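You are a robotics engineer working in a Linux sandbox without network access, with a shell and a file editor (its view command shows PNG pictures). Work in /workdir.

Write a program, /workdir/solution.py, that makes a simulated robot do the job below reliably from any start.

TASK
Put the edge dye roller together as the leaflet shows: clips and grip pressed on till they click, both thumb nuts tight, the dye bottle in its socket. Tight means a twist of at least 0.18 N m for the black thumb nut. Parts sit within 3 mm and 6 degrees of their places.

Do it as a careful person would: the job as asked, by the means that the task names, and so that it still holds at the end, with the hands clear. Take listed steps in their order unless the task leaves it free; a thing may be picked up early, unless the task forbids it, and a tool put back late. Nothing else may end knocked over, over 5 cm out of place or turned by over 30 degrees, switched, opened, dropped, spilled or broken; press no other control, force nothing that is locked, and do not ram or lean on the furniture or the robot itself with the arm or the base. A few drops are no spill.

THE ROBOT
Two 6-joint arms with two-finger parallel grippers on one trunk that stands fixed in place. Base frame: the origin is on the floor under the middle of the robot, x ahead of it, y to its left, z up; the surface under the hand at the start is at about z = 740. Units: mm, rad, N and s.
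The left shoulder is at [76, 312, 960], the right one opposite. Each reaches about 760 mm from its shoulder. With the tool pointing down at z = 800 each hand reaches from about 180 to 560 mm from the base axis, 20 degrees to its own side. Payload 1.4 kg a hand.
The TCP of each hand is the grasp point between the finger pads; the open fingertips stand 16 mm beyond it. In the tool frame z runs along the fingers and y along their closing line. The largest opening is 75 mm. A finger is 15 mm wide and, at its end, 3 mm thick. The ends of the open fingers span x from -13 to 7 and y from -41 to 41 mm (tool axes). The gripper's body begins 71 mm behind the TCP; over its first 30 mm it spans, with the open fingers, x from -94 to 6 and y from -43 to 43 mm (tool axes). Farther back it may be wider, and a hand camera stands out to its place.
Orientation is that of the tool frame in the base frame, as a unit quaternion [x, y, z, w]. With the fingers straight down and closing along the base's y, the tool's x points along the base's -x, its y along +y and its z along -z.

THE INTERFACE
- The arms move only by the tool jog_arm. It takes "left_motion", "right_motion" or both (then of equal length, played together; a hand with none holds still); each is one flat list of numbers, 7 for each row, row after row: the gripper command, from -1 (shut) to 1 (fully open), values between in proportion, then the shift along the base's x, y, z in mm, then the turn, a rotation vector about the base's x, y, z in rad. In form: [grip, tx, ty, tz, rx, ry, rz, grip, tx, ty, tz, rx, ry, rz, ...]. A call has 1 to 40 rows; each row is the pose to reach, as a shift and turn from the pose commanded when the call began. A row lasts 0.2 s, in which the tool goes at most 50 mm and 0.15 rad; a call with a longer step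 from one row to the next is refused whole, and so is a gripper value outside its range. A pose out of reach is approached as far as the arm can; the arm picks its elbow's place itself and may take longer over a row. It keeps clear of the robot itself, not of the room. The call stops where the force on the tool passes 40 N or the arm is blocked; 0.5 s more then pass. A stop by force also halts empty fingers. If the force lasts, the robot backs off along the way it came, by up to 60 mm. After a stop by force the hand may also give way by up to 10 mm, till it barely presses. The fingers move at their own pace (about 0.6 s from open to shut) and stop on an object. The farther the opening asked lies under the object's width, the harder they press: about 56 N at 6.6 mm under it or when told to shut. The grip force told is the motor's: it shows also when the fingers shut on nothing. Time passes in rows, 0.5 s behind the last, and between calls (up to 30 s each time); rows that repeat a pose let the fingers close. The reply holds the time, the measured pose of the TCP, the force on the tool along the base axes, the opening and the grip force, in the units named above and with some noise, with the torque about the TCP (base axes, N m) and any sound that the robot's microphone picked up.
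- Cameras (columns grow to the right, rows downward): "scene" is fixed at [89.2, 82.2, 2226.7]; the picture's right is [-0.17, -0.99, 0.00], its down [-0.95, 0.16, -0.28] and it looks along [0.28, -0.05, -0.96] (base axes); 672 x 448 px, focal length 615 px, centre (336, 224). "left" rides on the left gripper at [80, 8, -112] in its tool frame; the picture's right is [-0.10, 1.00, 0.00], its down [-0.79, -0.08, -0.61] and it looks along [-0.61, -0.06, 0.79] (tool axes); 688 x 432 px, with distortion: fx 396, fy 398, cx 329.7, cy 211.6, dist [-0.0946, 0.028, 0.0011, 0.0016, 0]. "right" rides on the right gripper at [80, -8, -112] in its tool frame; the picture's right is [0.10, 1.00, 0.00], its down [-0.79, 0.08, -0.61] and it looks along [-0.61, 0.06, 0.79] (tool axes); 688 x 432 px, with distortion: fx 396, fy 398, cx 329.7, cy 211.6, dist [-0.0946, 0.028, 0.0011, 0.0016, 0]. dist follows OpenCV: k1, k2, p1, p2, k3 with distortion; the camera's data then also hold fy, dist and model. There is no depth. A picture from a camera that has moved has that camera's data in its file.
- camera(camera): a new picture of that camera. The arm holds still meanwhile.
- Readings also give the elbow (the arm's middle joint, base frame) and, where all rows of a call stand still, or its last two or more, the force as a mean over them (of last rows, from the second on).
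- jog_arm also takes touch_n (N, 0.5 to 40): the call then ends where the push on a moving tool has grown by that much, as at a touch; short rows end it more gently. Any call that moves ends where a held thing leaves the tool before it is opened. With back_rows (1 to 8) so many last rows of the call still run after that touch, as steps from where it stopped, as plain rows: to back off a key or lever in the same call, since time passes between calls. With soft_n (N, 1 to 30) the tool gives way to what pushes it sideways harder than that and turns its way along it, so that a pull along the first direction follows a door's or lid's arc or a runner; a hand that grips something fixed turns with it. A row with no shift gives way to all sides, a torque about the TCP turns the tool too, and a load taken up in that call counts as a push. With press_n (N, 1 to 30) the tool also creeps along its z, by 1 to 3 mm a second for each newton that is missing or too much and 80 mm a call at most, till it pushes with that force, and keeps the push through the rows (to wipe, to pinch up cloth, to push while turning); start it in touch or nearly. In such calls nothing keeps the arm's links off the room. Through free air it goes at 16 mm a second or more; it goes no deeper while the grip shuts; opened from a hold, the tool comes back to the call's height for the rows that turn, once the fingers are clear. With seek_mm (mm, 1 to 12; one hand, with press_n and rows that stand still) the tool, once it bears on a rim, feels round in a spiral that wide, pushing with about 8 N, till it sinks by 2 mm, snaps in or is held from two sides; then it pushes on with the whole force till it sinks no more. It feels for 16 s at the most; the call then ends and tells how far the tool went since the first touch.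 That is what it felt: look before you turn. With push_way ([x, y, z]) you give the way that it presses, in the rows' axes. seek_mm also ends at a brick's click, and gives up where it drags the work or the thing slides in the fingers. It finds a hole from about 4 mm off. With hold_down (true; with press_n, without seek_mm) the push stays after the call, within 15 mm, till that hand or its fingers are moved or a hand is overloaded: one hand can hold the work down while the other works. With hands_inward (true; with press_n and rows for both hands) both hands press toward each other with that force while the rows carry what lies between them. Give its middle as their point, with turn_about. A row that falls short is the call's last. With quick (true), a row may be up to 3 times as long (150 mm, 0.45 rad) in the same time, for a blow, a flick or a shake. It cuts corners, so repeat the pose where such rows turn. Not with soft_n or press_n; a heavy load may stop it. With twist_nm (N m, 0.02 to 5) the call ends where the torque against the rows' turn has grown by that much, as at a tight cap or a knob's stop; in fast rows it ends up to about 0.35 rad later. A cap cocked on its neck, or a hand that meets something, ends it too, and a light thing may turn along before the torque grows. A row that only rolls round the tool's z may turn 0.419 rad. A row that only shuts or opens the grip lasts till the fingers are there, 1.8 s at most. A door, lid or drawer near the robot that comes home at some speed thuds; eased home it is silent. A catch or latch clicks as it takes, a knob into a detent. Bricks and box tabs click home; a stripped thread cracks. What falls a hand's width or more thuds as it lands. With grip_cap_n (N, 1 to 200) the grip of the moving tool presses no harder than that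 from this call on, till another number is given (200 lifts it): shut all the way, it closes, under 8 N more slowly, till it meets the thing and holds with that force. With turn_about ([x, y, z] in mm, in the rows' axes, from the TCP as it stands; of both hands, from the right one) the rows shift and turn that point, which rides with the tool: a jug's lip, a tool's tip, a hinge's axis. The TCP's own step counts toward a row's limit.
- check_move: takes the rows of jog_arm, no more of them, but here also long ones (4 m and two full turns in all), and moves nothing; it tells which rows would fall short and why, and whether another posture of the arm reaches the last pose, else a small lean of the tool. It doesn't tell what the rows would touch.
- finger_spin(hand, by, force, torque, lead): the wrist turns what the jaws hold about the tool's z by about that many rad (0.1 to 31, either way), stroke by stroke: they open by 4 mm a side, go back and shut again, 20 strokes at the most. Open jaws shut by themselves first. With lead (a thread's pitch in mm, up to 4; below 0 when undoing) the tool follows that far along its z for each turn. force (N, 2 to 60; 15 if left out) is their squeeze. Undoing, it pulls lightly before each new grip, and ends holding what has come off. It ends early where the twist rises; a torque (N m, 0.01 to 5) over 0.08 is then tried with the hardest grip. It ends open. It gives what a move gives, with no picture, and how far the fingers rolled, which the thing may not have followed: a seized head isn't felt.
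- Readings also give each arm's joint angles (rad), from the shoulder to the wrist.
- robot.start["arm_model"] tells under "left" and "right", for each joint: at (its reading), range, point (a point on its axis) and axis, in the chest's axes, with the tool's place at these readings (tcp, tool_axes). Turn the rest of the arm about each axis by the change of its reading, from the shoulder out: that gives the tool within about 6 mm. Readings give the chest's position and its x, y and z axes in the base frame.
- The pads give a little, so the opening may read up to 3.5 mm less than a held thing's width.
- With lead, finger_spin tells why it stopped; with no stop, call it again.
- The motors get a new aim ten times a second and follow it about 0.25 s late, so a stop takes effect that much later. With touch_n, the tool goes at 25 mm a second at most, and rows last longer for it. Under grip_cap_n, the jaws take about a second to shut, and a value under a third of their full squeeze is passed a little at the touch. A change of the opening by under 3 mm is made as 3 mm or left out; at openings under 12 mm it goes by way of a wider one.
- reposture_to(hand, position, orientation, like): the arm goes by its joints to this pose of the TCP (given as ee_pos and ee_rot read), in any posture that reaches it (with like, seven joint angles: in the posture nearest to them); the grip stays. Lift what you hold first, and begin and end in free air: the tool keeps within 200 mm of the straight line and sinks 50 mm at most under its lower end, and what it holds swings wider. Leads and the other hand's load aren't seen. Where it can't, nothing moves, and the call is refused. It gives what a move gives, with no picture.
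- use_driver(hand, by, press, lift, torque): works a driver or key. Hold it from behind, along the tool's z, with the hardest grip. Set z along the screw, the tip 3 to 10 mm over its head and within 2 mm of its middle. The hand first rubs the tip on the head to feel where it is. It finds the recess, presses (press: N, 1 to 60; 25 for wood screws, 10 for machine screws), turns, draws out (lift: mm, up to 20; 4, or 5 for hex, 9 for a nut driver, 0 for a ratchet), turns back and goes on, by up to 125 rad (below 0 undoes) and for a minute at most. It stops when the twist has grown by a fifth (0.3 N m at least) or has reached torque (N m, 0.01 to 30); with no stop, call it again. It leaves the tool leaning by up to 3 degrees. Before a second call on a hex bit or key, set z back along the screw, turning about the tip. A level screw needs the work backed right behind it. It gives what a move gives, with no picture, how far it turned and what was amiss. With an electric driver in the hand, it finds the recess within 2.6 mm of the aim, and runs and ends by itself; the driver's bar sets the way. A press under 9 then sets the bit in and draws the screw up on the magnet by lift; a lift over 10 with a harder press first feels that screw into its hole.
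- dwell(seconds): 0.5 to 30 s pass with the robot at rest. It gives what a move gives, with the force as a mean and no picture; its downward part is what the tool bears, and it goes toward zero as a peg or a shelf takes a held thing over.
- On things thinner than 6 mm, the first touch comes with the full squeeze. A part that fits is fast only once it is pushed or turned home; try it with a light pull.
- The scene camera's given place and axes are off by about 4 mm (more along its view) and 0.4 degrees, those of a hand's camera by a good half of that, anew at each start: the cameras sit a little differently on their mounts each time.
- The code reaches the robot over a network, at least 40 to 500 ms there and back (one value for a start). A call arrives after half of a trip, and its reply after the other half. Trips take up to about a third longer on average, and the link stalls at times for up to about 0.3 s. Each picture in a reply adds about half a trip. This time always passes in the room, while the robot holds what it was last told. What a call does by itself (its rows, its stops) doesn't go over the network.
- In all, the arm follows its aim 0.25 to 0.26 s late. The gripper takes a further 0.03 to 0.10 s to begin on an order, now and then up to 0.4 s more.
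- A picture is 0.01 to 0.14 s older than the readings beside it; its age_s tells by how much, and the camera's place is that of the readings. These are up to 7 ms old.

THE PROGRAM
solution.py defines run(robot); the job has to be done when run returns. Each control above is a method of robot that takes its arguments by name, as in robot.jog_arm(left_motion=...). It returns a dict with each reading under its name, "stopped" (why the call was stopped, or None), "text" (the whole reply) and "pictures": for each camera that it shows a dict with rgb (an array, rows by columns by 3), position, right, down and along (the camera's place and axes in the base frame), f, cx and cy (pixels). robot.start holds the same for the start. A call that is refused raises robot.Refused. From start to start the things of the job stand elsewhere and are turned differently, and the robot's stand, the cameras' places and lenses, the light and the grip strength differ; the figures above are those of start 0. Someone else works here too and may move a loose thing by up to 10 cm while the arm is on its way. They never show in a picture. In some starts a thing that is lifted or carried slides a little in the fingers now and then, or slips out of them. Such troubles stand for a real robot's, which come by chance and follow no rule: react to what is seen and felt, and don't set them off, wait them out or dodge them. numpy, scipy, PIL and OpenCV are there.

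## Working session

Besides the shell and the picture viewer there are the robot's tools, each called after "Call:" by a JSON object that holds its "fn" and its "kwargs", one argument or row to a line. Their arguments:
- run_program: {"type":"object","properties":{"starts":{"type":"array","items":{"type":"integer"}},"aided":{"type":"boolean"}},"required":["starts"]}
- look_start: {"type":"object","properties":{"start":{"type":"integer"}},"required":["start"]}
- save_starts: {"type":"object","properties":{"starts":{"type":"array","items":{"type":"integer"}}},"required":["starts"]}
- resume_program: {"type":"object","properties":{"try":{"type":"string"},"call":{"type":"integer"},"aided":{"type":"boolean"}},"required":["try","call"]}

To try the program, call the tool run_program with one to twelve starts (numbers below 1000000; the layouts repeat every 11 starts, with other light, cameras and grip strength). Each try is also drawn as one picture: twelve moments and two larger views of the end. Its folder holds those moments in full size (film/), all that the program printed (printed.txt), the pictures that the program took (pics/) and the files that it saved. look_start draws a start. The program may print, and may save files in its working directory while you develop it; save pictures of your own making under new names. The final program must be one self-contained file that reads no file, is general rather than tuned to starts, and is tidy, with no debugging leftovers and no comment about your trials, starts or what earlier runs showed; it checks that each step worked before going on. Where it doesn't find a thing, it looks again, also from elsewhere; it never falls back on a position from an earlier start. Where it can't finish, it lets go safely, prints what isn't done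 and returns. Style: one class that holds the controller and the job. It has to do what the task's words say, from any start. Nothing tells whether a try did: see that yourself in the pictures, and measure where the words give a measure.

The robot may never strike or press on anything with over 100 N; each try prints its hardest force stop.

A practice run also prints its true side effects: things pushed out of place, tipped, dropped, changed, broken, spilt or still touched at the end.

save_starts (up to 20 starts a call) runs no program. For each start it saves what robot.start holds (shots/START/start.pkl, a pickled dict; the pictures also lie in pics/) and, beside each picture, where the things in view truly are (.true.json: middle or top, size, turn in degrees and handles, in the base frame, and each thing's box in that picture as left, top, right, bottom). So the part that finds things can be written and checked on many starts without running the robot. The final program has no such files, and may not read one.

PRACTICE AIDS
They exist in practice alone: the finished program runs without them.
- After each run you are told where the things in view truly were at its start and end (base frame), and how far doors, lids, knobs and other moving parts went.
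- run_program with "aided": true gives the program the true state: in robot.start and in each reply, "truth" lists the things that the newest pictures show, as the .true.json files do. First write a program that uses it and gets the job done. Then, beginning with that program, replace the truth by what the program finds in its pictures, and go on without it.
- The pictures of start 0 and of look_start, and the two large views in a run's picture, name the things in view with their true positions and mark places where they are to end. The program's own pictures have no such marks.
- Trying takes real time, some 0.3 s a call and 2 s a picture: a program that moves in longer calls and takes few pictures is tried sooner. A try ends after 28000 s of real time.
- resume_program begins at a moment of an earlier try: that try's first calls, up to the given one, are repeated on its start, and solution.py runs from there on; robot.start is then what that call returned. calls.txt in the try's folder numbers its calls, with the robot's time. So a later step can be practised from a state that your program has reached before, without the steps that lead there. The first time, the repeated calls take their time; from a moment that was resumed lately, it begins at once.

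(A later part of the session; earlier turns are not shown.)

```bash
cd /workdir; ls; wc -l src/*.py dev/*.py; cat src/a_geom.py src/b_parts.py
```

```text
dev
old
pics
runs
shots
solution.py
src
start0
tmp
   341 src/a_geom.py
   172 src/b_parts.py
   236 src/c_arm.py
   190 src/d_see.py
  1056 src/e_job.py
    67 dev/ba.py
     8 dev/ed.py
    17 dev/env.py
    61 dev/fing.py
    86 dev/lib.py
    26 dev/mock.py
    10 dev/mv.py
    14 dev/ov.py
    17 dev/probe_body.py
    54 dev/shapes0.py
     9 dev/sheet.py
    84 dev/sim.py
    44 dev/vis.py
    81 dev/wrap.py
  2573 total
from collections import Counter
from functools import cache
from itertools import product
from types import SimpleNamespace as Record

import cv2
import numpy as np
from scipy.ndimage import gaussian_filter1d
from scipy.spatial import ConvexHull
from scipy.spatial.transform import Rotation

X, Y, Z = np.eye(3)
inv = np.linalg.inv
norm = np.linalg.norm
rad = np.radians


# ---------------------------------------------------------------- geometry

def unit(v):
    return np.asarray(v, float) / (norm(v, axis=-1, keepdims=True) + 1e-12)


def rot(vector):
    return cv2.Rodrigues(np.array(vector, float))[0]


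def turn(axis, degrees):
    return rot(np.asarray(axis) * rad(degrees))


def rotvec(R):
    return Rotation.from_matrix(R[:3, :3]).as_rotvec()


def frame(p=(0, 0, 0), R=None):
    M = np.eye(4)
    M[:3, 3] = p
    if R is not None:
        M[:3, :3] = R
    return M


def carry(M, points):
    return np.asarray(points, float) @ M[:3, :3].T + M[:3, 3]


def shifted(M, by):
    return frame(M[:3, 3] + by, M[:3, :3])


def nudged(M, twist):
    """M turned about its own origin by twist[3:] and shifted by twist[:3] (outer axes)."""
    return frame(M[:3, 3] + twist[:3], rot(twist[3:]) @ M[:3, :3])


def gap(A, B):
    """The twist that takes pose B to pose A."""
    return np.r_[A[:3, 3] - B[:3, 3], rotvec(A[:3, :3] @ B[:3, :3].T)]


def lever(offset):
    """Carries a twist over to a point that lies offset from its own."""
    A = np.eye(6)
    A[:3, 3:] = np.cross(np.eye(3), offset).T
    return A


def in_axes(R):
    return np.kron(np.eye(2), R[:3, :3])


def doubt(shift, lift, tilt, yaw):
    """A covariance of a pose, from mm sideways and upward and degrees of tilt and yaw."""
    return np.diag(np.square([shift, shift, lift, rad(tilt), rad(tilt), rad(yaw)]))


def distance(A, B):
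    """How far apart two poses are, a radian counting as 300 mm."""
    twist = gap(A, B)
    return max(norm(twist[:3]), 300 * norm(twist[3:]))


def heading(v):
    return np.degrees(np.arctan2(v[1], v[0]))


def angle(a, b):
    return np.degrees(np.arccos(np.clip(unit(a) @ unit(b), -1, 1)))


def swing(a, b):
    """The shortest turn that takes direction a to direction b."""
    return turn(unit(np.cross(a, b)), angle(a, b))


# ---------------------------------------------------------------- shapes
# A shape is a union of convex solids, with points sampled along its edges.

TONES = dict(table=(200, 200, 190), green=(52, 95, 70), wood=(170, 120, 66), red=(175, 48, 43),
             black=(45, 45, 47), blue=(40, 78, 155), brass=(175, 130, 25), cream=(200, 197, 182),
             brown=(52, 32, 28), white=(200, 200, 205), steel=(np.nan,) * 3)


def hull(corners, tone, step=3.0, edges=True):
    corners = np.array(corners, float)
    planes = np.unique(ConvexHull(corners).equations.round(4) + 0.0, axis=0)
    on = np.abs(corners @ planes[:, :3].T + planes[:, 3]) < 0.03
    rows = []
    for i in range(len(planes) if edges else 0):
        for j in range(i):
            both = corners[on[:, i] & on[:, j]]
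            if len(both) == 2:
                n = max(1, round(norm(both[1] - both[0]) / step))
                for s in (np.arange(n) + 0.5) / n:
                    rows.append([both[0] + s * (both[1] - both[0]), unit(both[1] - both[0]),
                                 planes[i, :3], planes[j, :3]])
    middle = corners.mean(axis=0)
    return Record(planes=planes, corners=corners, tone=tone, rows=np.reshape(rows, (-1, 4, 3)), hole=False,
                  middle=middle, radius=norm(corners - middle, axis=1).max())


def box(xs, ys, zs, tone, step=3.0, edges=True):
    return hull([(x, y, z) for x in xs for y in ys for z in zs], tone, step, edges)


def rod(centre, axis, span, radius, tone, step=3.0, hole=False):
    """A cylinder, or a cone where two radii are given; a hole shows its rims and hides nothing."""
    u = unit(np.cross(axis, Y if abs(axis[2]) > 0.9 else Z))
    v = np.cross(axis, u)
    radii = np.broadcast_to(radius, 2)
    ends = [np.array(centre, float) + s * axis for s in span]

    def spoke(a):
        return np.cos(a) * u + np.sin(a) * v

    def side(a):
        return unit(spoke(a) + axis * (radii[0] - radii[1]) / (span[1] - span[0]))

    rows = []
    for end, r, sign in zip(ends, radii, (-1, 1)):
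        for a in np.linspace(0, 2 * np.pi, max(12, round(2 * np.pi * r / step)), endpoint=False):
            rows.append([end + r * spoke(a), spoke(a + np.pi / 2), sign * axis, -side(a) if hole else side(a)])
    n = max(2, round((span[1] - span[0]) / step))
    for a in np.arange(0 if hole else 30) * np.pi / 15:
        p, q = (end + r * spoke(a) for end, r in zip(ends, radii))
        for s in (np.arange(n) + 0.5) / n:
            rows.append([p + s * (q - p), unit(q - p), side(a - np.pi / 30), side(a + np.pi / 30)])
    corners = [end + r * spoke(a) for end, r in zip(ends, radii) for a in np.arange(12) * np.pi / 6]
    solid = hull(corners, tone, edges=False)
    solid.rows, solid.hole = np.array(rows), hole
    return solid


def set_off(solid, by):
    planes = np.c_[solid.planes[:, :3], solid.planes[:, 3] - solid.planes[:, :3] @ by]
    return Record(planes=planes, corners=solid.corners + by, tone=solid.tone, middle=solid.middle + by,
                  radius=solid.radius)


def depth_in(solid, points):
    return -(points @ solid.planes[:, :3].T + solid.planes[:, 3]).max(axis=-1)


def shape(*parts):
    """Joins solids and drops the edges that the union hides or smooths over."""
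    solids = [s for s in parts if not s.hole]
    rows, tones = [], []
    for part in parts:
        p, _, n1, n2 = part.rows.transpose(1, 0, 2)
        keep = np.ones(len(p), bool)
        if not part.hole:
            others = [s for s in solids if s is not part]
            alike = [s for s in others if s.tone == part.tone]

            def inside(a, b, among):
                return sum((depth_in(s, p + 0.2 * (a * n1 + b * n2)) > 0 for s in among), np.zeros(len(p))) > 0

            keep = ~inside(1, 1, others) | (inside(1, -1, others) != inside(-1, 1, others))
            keep &= inside(1, 1, others) | ~(inside(1, -1, alike) | inside(-1, 1, alike))
        rows.append(part.rows[keep])
        tones += [TONES[part.tone]] * keep.sum()
    corners = np.concatenate([s.corners for s in solids])
    middle = (corners.min(axis=0) + corners.max(axis=0)) / 2
    return Record(solids=solids, rows=np.concatenate(rows), tones=np.reshape(tones, (-1, 3)), corners=corners,
                  middle=middle, radius=norm(corners - middle, axis=1).max())


def first_hits(items, eye, points):
    """Where the rays from eye through points first meet the placed shapes: fraction of the way, and tone."""
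    rays = points - eye
    reach = np.full(len(points), np.inf)
    tones = np.tile(np.array(TONES['table'], float), (len(points), 1))
    for form, pose in items:
        start, local = (eye - pose[:3, 3]) @ pose[:3, :3], rays @ pose[:3, :3]
        ways = unit(local)

        def passing(ball):
            to = ball.middle - start
            return np.flatnonzero(to @ to - (ways @ to) ** 2 < ball.radius ** 2)

        for solid in form.solids if len(passing(form)) else ():
            near = passing(solid)
            if not len(near):
                continue
            slope = local[near] @ solid.planes[:, :3].T + 1e-12
            t = -(solid.planes[:, :3] @ start + solid.planes[:, 3]) / slope
            enter = np.where(slope < 0, t, 0).max(axis=1)
            hit = (enter < np.where(slope > 0, t, np.inf).min(axis=1)) & (enter < reach[near])
            reach[near[hit]] = enter[hit]
            tones[near[hit]] = TONES[solid.tone]
    return reach, tones


# ---------------------------------------------------------------- pictures

def project(picture, camera, points):
    """Pixels and depths of points, seen from the camera pose."""
    c = carry(inv(camera), points)
    depth = np.maximum(c[..., 2], 1.0)
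    x, y = np.clip(c[..., 0] / depth, -1.5, 1.5), np.clip(c[..., 1] / depth, -1.5, 1.5)
    k1, k2, p1, p2, k3 = picture.get('dist', np.zeros(5))
    r2 = x * x + y * y
    gain = 1 + r2 * (k1 + r2 * (k2 + r2 * k3))
    u = x * gain + 2 * p1 * x * y + p2 * (r2 + 2 * x * x)
    v = y * gain + p1 * (r2 + 2 * y * y) + 2 * p2 * x * y
    pixels = np.stack([u * picture['f'] + picture['cx'], v * picture.get('fy', picture['f']) + picture['cy']], -1)
    return pixels, c[..., 2]


def sight(picture, camera, pixels):
    """Unit rays through pixels."""
    K = np.array([[picture['f'], 0, picture['cx']], [0, picture.get('fy', picture['f']), picture['cy']], [0, 0, 1]])
    flat = cv2.undistortPoints(np.reshape(pixels, (-1, 1, 2)).astype(float), K,
                               np.array(picture.get('dist', np.zeros(5)), float))[:, 0]
    return unit(np.c_[flat, np.ones(len(flat))] @ camera[:3, :3].T)


def given_camera(picture):
    axes = np.array([picture['right'], picture['down'], picture['along']]).T
    return frame(picture['position'], Rotation.from_matrix(axes).as_matrix())


def in_frame(picture, pixels, depth, border=3):
    height, width = picture['rgb'].shape[:2]
    return (depth > 30) & (pixels > border).all(-1) & (pixels < (width - border, height - border)).all(-1)


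def outline(picture, camera, form, pose, scene, border=3):
    """The edge points of a placed shape that the camera should see, and the colour step due at each."""
    eye = camera[:3, 3]
    p = carry(pose, form.rows[:, 0])
    along, n1, n2 = (form.rows[:, k] @ pose[:3, :3].T for k in (1, 2, 3))
    way = unit(eye - p)
    f1, f2 = (n1 * way).sum(1), (n2 * way).sum(1)
    rim = f1 * f2 < 0
    pixels, depth = project(picture, camera, p)
    crease = (f1 > 0.06) & (f2 > 0.06) & ((n1 * n2).sum(1) < 0.9)
    end_on = np.abs((along * way).sum(1)) > 0.97
    k = np.flatnonzero((rim | crease) & in_frame(picture, pixels, depth, border) & ~end_on)
    across = unit(np.cross(along[k], way[k]))
    across *= np.sign((across * (n1 + n2)[k]).sum(1, keepdims=True) + 1e-9)
    beside = np.where(rim[k], depth[k] * 1.2 / picture['f'], 0)
    reach, tones = first_hits(scene, eye, p[k] + across * beside[:, None])
    clear = (1 - reach) * depth[k] < np.where(rim[k], 2.2, 0.7)
    due = np.where(rim[k, None], tones - form.tones[k], np.nan)
    k, across, due = k[clear], across[clear], due[clear]
    run = unit(project(picture, camera, p[k] + 0.5 * along[k])[0] - pixels[k])
    normal = run[:, ::-1] * (1, -1)
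    step = ((project(picture, camera, p[k] + 0.1 * across)[0] - pixels[k]) * normal).sum(1, keepdims=True) * 10
    return Record(points=p[k], pixels=pixels[k], normal=normal * np.sign(step), due=due, rim=rim[k],
                  tones=form.tones[k], gain=across * np.abs(step))


def edge_marks(picture, line, span, count=5):
    """For each outline point the likeliest edges within span pixels across it: offsets and strengths."""
    offsets = np.arange(-span - 3, span + 3.01, 0.5)
    grid = line.pixels[:, None] + offsets[None, :, None] * line.normal[:, None]
    run = (line.normal[:, ::-1] * (1, -1))[:, None]
    strips = [cv2.remap(picture['levels'], (grid + s * run).astype(np.float32), None, cv2.INTER_LINEAR,
                        borderMode=cv2.BORDER_REPLICATE) for s in (-1.3, 0, 1.3)]
    colours = sum(strips) / 3
    slope = gaussian_filter1d(colours, 1.3, axis=1, order=1) * 2
    askew = norm(gaussian_filter1d(strips[2] - strips[0], 1.3, axis=1), axis=2) / 2.6
    contrast = np.nan_to_num(norm(line.due, axis=1))[:, None]
    known = contrast > 45
    size = norm(slope, axis=2)
    alike = (slope * unit(np.nan_to_num(line.due))[:, None]).sum(2) / (size + 1e-6)
    fits = np.where(known, np.clip(0.25 + 1.5 * alike, 0.03, 1), 1)
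    floor = 1.5 + 0.025 * colours.mean(axis=2) + 0.025 * contrast * known
    a, b, c = size[:, :-2], size[:, 1:-1], size[:, 2:]
    strength = np.where((b > a) & (b >= c) & (np.abs(offsets[1:-1]) <= span),
                        (fits * size ** 2 / (size ** 2 + floor ** 2 + 5 * askew ** 2))[:, 1:-1], 0)
    where = offsets[1:-1] + 0.25 * np.clip((a - c) / np.minimum(a - 2 * b + c, -1e-6), -1, 1)
    best = np.argsort(-strength, axis=1)[:, :count]
    return np.take_along_axis(where, best, 1), np.take_along_axis(strength, best, 1)


def support(where, strength, moved, blur):
    """How well marks lie on an outline that was moved across itself, and each mark's share in that."""
    near = strength * np.exp(-0.5 * ((where - moved[:, None]) / blur) ** 2)
    total = near.sum(1) + 0.12
    return near.max(1), near / total[:, None]


def best_shift(J, where, strength, root, mean, span, rng):
    """The parameter change (prior: mean, and root of the covariance) that lays an outline on marks within span.

    Returns the change and the information that the picture gives about it."""
    A = J @ root
    rest = J @ mean
    worth = min(1.0, 6.0 / np.sqrt(len(J)))

    def settle(e):
        for blur in (1.8, 1.4, 1.1, 0.9, 0.8, 0.7):
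            share = support(where, strength, A @ e + rest, blur)[1]
            w = share.sum(1) * worth / blur ** 2
            aim = (share * where).sum(1) / (share.sum(1) + 1e-9) - rest
            e = np.linalg.solve((A.T * w) @ A + np.eye(6), A.T @ (w * aim))
        fit = support(where, strength, A @ e + rest, 1.0)[0]
        return worth * np.log(fit + 0.2).sum() - 0.5 * e @ e, e, w

    def scattered(seeds, count, pixels):
        scatter = np.linalg.cholesky(inv(A.T @ A / len(A) * 6 / pixels ** 2 + np.eye(6)))
        steps = rng.normal(size=(count * len(seeds), 6)) * rng.uniform(0.4, 1.3, (count * len(seeds), 1))
        return np.r_[seeds, np.repeat(seeds, count, axis=0) + steps @ scatter.T]

    kept = here = np.linalg.solve(root, -mean)[None]
    if span > 5:
        bins = np.arange(-span - 6, span + 6, 0.5)
        few = rng.permutation(len(J))[:240]
        for count, pixels, blur, keep in ((1800, span * 0.7, max(1.8, span / 6), 40),
                                          (30, span * 0.3, max(1.5, span / 9), 20), (30, span * 0.15, 1.2, 4)):
            tries = scattered(kept, count, pixels)
            table = np.log(0.2 + (strength[few, :, None] * np.exp(
                -0.5 * ((where[few, :, None] - bins) / blur) ** 2)).max(1))
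            at = np.clip((tries @ A[few].T + rest[few] - bins[0]) * 2 + 0.5, 0, len(bins) - 1).astype(int)
            score = table[np.arange(len(few)), at].mean(1) * len(J) * worth - 0.5 * (tries ** 2).sum(1)
            kept = tries[np.argsort(-score)[:keep]]
        kept = np.r_[here, kept]
    _, e, w = max(map(settle, kept), key=lambda r: r[0])
    return root @ e + mean, (J.T * w) @ J

# ---------------------------------------------------------------- the kit
# Each part is described as it sits in the finished roller, in the base's axes.

TABLE = 740.0
ORIGIN = np.zeros(3)
SIDES = (-1, 1)
LEVEL = np.eye(3)


def pinch(point, axis, width, face, cost=0.0):
    """Two opposite faces for the pads: where to aim, the closing line, and the faces' extent (low, high)."""
    return Record(point=np.array(point, float), axis=axis, width=width, face=np.array(face, float), cost=cost)


def kind(name, parts, seats=(), pinches=(), rests=(LEVEL,), falls=(), fold=1, axis=Z, weight=0.0, way=-Z, entry=0.0,
         stop=0.0, drop=0.0, slack=(1.2, 1.2), play=(0.7, 0.7, 0.3, 0.4, 0.4, 0.6), press=(), host=None):
    """A sort of thing.

    rests: ways to set it down; falls: other ways it may lie; fold: the order of its symmetry about axis.
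    It goes in along way. It meets a rim at entry before its seat, unless it is within slack (along x, and across), and
    slides in till stop before it, the last drop of that by itself. play: how loosely it sits, in mm and degrees;
    press: the forces to try till it snaps; host: the sort that takes it."""
    form = shape(*parts)
    return Record(name=name, form=form, laden=form, middle=form.middle, radius=form.radius, weight=weight,
                  seats=[frame(p) for p in seats], pinches=pinches, rests=rests, falls=falls, axis=axis, round=fold > 2,
                  spins=np.array([frame(R=turn(axis, 360 * k / fold)) for k in range(fold)]),
                  way=way, entry=entry, stop=stop, drop=drop, slack=np.array(slack), press=press, host=host,
                  play=np.diag(np.r_[play[:3], rad(play[3:])] ** 2), riders=(), grasps=None)


def base_solids():
    solids = [box((-79.6, 79.6), (-99.8, 99.8), (0, 11.3), 'green', 4),
              rod((30.2, 78.2, 0), Z, (11.3, 27.6), 20.4, 'green'),
              rod((30.2, 78.2, 0), Z, (11.3, 27.6), 16.5, 'green', hole=True)]
    for s in SIDES:
        y, wall = 36.5 * s, (11.3, 25.3)
        solids += [box((62.7 * s, 77.7 * s), (-13.6, 39.7), (11.3, 67.4), 'green'),
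                   rod((70 * s, 28, 0), Z, (67.4, 87.1), 2.6, 'steel', 2),
                   box((49.2 * s, 52.9 * s), (-19.7, 19.7), (11.3, 16.8), 'green'),
                   box((-12, 12), (99.8 * s, 122.2 * s), (0, 2.9), 'steel')]
        for t in SIDES:
            solids += [box((-49.7, 49.7), (y + 5.5 * t, y + 9.4 * t), wall, 'green'),
                       box((45.7 * t, 49.7 * t), (y - 5.5, y + 5.5), wall, 'green')]
    return solids


BASE = kind('base', base_solids())
PARTS_BOARD = kind('parts board', [
    box((-85, 85), (-145, 145), (0, 8.3), 'wood', 5),
    *[box((-65, 5), (y + 5.5 * s, y + 11.3 * s), (8.3, 20), 'wood', 5) for y in (25, -35) for s in SIDES],
    *[box((60 + 3 * s, 60 + 9 * s), (y - 4, y + 4), (8.3, 19), 'wood', 5) for y in (15, -45) for s in SIDES],
    *[box((x, x + 10), (-120, -100), (8.3, 17), 'wood', 5) for x in (-70, -50, 0, 20)]])
ROLLER_REST = kind('roller rest', [
    box((-90, 90), (-150, 150), (0, 8.3), 'wood', 5),
    *[box((40.4 * s, 50 * s), (-145, -20.4), (8.3, 20.2), 'wood', 5) for s in SIDES],
    *[box((-50 + 5 * s, -50 + 18 * s), (y - 4, y + 4), (8.3, 44), 'wood', 5) for y in (55, 135) for s in SIDES],
    *[box((40 + 13 * s, 40 + 17 * s), (117, 146), (8.3, 14), 'wood', 5) for s in SIDES]])
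TROUGH = kind('trough', [
    box((-46, 46), (-24, 24), (0, 2), 'cream'),
    *[box((-47.8, 47.8), (24 * s, 25.8 * s), (0, 27.6), 'cream') for s in SIDES],
    *[box((46 * s, 47.8 * s), (-24, 24), (0, 27.6), 'cream') for s in SIDES]],
    seats=[(0, 0, 12)], fold=2, weight=0.4, entry=14, slack=(1.3, 1.3), play=(0.8, 0.8, 0.3, 0.4, 0.4, 0.9),
    pinches=[pinch((0, 0, 23), Y, 52, ((-48, 0, 0), (48, 0, 28))),
             *[pinch((47 * s, 0, 21), X, 2, ((47 * s, -24, 2), (47 * s, 24, 28)), 3) for s in SIDES],
             pinch((0, 25, 21), Y, 2, ((-46, 25, 2), (46, 25, 28)), 3)])
CHEEK = kind('cheek', [
    box(xs, (-5, 5), (0, top), 'steel', 2) for xs, top in
    (((-45, -12.9), 46), ((-12.9, -3.3), 32), ((-3.3, 22.7), 46), ((22.7, 29), 30), ((29, 45), 46))],
    seats=[(0, -36.5, 12), (0, 36.5, 12)], weight=1.1, entry=14, slack=(0.9, 0.8), play=(0.5, 0.4, 0.3, 2, 0.4, 0.4),
    pinches=[pinch((4, 0, 39), Y, 10, ((-3, 0, 0), (22, 0, 46)))])
ROLLER = kind('roller', [
    rod(ORIGIN, Y, (-9.8, 9.8), 27.9, 'brass'), rod(ORIGIN, Y, (-63.4, 46.2), 4, 'steel', 2),
    *[rod((0, 28 * s, 0), Y, (-2.3, 2.3), 6.4, 'steel', 2) for s in SIDES]],
    seats=[(-8, 0, 48)], fold=24, axis=Y, weight=4.0, entry=16.5, slack=(1.0, 1.3), play=(0.7, 1.2, 0.3, 0.4, 0.4, 0.7),
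    host=CHEEK, pinches=[pinch((0, 0, 16), Y, 20, ((-14, 0, 5), (14, 0, 26)))])
WIPER = kind('wiper', [box((-2.5, 2.5), (-46, 46), (0, 15), 'black', 2),
                       box((-2.5, 2.5), (-13.5, 13.5), (15, 24), 'black', 2)],
             seats=[(25.9, 0, 42)], fold=2, weight=0.1, entry=16, slack=(0.8, 9), play=(0.6, 1.8, 0.3, 0.4, 2, 0.6),
             host=CHEEK,
             pinches=[pinch((0, 0, 19), X, 5, ((0, -13, 0), (0, 13, 24))),
                      pinch((0, 0, 20), Y, 27, ((-2.5, 0, 15), (2.5, 0, 24)), 0.5)])
CLIP = kind('clip', [box((-13.8, 13.8), (-6.8, 6.8), (6, 14), 'red', 1.5),
                     box((-3.7, 3.7), (-3.9, 3.9), (0, 6), 'red', 1.5)],
            seats=[(-8, -36.5, 53), (-8, 36.5, 53)], fold=2, weight=0.05, entry=5, stop=1.2, slack=(1.1, 9),
            play=(0.8, 1.5, 0.6, 2, 1, 2), press=(22, 26, 30), host=CHEEK,
            rests=(LEVEL, turn(X, 180), turn(X, 90)), falls=(turn(Y, 90), turn(Y, 28)),
            pinches=[pinch((0, 0, 10), Y, 14, ((-14, 0, 6), (14, 0, 14))),
                     pinch((0, 0, 10), X, 28, ((0, -7, 6), (0, 7, 14)), 0.3)])
GRIP = kind('grip', [rod(ORIGIN, Y, (-9.8, 9.8), 16, 'black', 2),
                     rod(ORIGIN, Y, (-4, 9.8), 4.2, 'black', 1.5, hole=True)],
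            seats=[(-8, -60, 48)], fold=24, axis=Y, weight=0.2, way=Y, entry=14, play=(1, 2.5, 0.6, 0.8, 0.4, 0.8),
            press=(16, 20, 24, 28), host=ROLLER,
            rests=(LEVEL, turn(X, 90), turn(X, -90)),
            pinches=[pinch(ORIGIN, X, 32, ((0, -10, -2), (0, 10, 2)))])
PLATE = kind('plate', [
    *[box(xs, ys, (0, 4.8), 'steel') for xs, ys in (((-80, 80), (-29, -23.6)), ((-80, 80), (1.5, 29)),
                                                    ((-80, -31.4), (-23.6, 1.5)), ((15, 80), (-23.6, 1.5)))],
    *[rod((70 * s, 17, 0), Z, (0, 4.8), 3.8, 'steel', 1.5, hole=True) for s in SIDES]],
    seats=[(0, 11, 68.2)], weight=3.0, entry=19, drop=4,
    pinches=[pinch((x, 0, 1), Y, 58, ((-80, 0, 0), (80, 0, 5))) for x in (0, 12)])
FENCE = kind('fence', [
    box((-80, 80), (-13.5, 13.5), (0, 3.8), 'blue'), box((-35.6, 35.6), (-13.5, -8.6), (3.8, 20), 'blue'),
    *[rod((70 * s, 1.5, 0), Z, (0, 3.8), 3.8, 'blue', 1.5, hole=True) for s in SIDES]],
    seats=[(0, 26.5, 73)], weight=0.4, entry=14.5, pinches=[pinch((0, -11, 13), Y, 5, ((-35, -11, 4), (35, -11, 20)))])
NUT = kind('nut', [rod(ORIGIN, Z, (12.6, 24.6), 13.7, 'black', 2), rod(ORIGIN, Z, (0, 12.6), 9.15, 'steel', 2),
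                   rod(ORIGIN, Z, (0, 24.6), 3.1, 'black', 1.5, hole=True)],
           seats=[(-70, 28, 77.5), (70, 28, 77.5)], fold=24, weight=0.3, entry=10, stop=6, slack=(1.4, 1.4),
           play=(0.4, 0.4, 2.5, 1, 1, 1),
           rests=(LEVEL, turn(X, 180), turn(X, 90)), falls=(turn(X, 70),),
           pinches=[pinch((0, 0, 19), Y, 27, ((-3, 0, 12.6), (3, 0, 25))),
                    pinch((0, 0, 6), Y, 18, ((-2, 0, 0), (2, 0, 12.6)), 1)])
BOTTLE = kind('bottle', [
    rod(ORIGIN, Z, span, radius, tone) for span, radius, tone in
    (((0, 19.8), 16, 'brown'), ((19.8, 54.5), 16, 'white'), ((54.5, 59), 16, 'brown'), ((59, 69.2), (16, 8.8), 'brown'),
     ((69.2, 80.6), 8.8, 'white'), ((80.6, 97), (4.1, 1.8), 'white'))],
    seats=[(30.2, 78.2, 12)], fold=24, weight=0.6, entry=15.6, slack=(0.9, 0.9), play=(0.4, 0.4, 0.3, 0.8, 0.8, 1),
    rests=(LEVEL, turn(X, 90)),
    pinches=[pinch((0, 0, z), Y, 32, ((-2, 0, 2), (2, 0, 59))) for z in (50, 36)])

STEPS = (TROUGH, CHEEK, ROLLER, WIPER, CLIP, GRIP, PLATE, FENCE, NUT, BOTTLE)
FIXTURES = (BASE, PARTS_BOARD, ROLLER_REST)
LOOSE = (BOTTLE, TROUGH, NUT, CLIP)


def stow(board, *riders):
    """Tells which parts lie ready on a board, and where."""
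    forms = [(board.form, ORIGIN)] + [(sort.form, np.array(place, float)) for sort, place in riders]
    board.riders = riders
    board.laden = Record(solids=[set_off(solid, place) for form, place in forms for solid in form.solids],
                         rows=np.concatenate([form.rows + np.outer((1, 0, 0, 0), place) for form, place in forms]),
                         tones=np.concatenate([form.tones for form, _ in forms]),
                         middle=board.middle, radius=board.radius)


stow(PARTS_BOARD, (CHEEK, (-30, 25, 9)), (CHEEK, (-30, -35, 9)), (WIPER, (60, -15, 9)))
stow(ROLLER_REST, (ROLLER, (-50, 95, 41)), (GRIP, (40, 131, 25)), (PLATE, (0, -51, 21)), (FENCE, (0, -125, 21)))


def lowest(form, pose):
    return carry(pose, form.corners)[:, 2].min()


def resting(sort, R, place):
    """The pose of a part turned by R, with its middle over place and its lowest point at place's height."""
    pose = frame(place - R @ sort.middle, R)
    return shifted(pose, Z * (place[2] - lowest(sort.form, pose)))


def nearest_spin(sort, pose, other):
    """Of the poses that look the same as this one, the one that is turned most like the other."""
    same = pose @ sort.spins
    return same[np.argmax((same[:, :3, :3] * other[:3, :3]).sum(axis=(1, 2)))]


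def misplacement(sort, pose, due):
    """The twist from where a part should be to where it is, leaving out turns that don't show."""
    if sort.round:
        pose = frame(pose[:3, 3], swing(due[:3, :3] @ sort.axis, pose[:3, :3] @ sort.axis) @ due[:3, :3])
    return gap(nearest_spin(sort, pose, due), due)


def stances(sort, step, fallen=True):
    """The distinct orientations in which a part can lie on a level surface, step degrees apart."""
    if not sort.seats:
        return [turn(Z, yaw) for yaw in np.arange(-48, 49, step)]
    found = []
    for R in sort.rests + sort.falls * fallen:
        period = 360 / len(sort.spins) if abs((R @ sort.axis)[2]) > 0.99 else 360
        found += [turn(Z, yaw) @ R for yaw in np.arange(0, period - 1e-6, step)]
    return found
```

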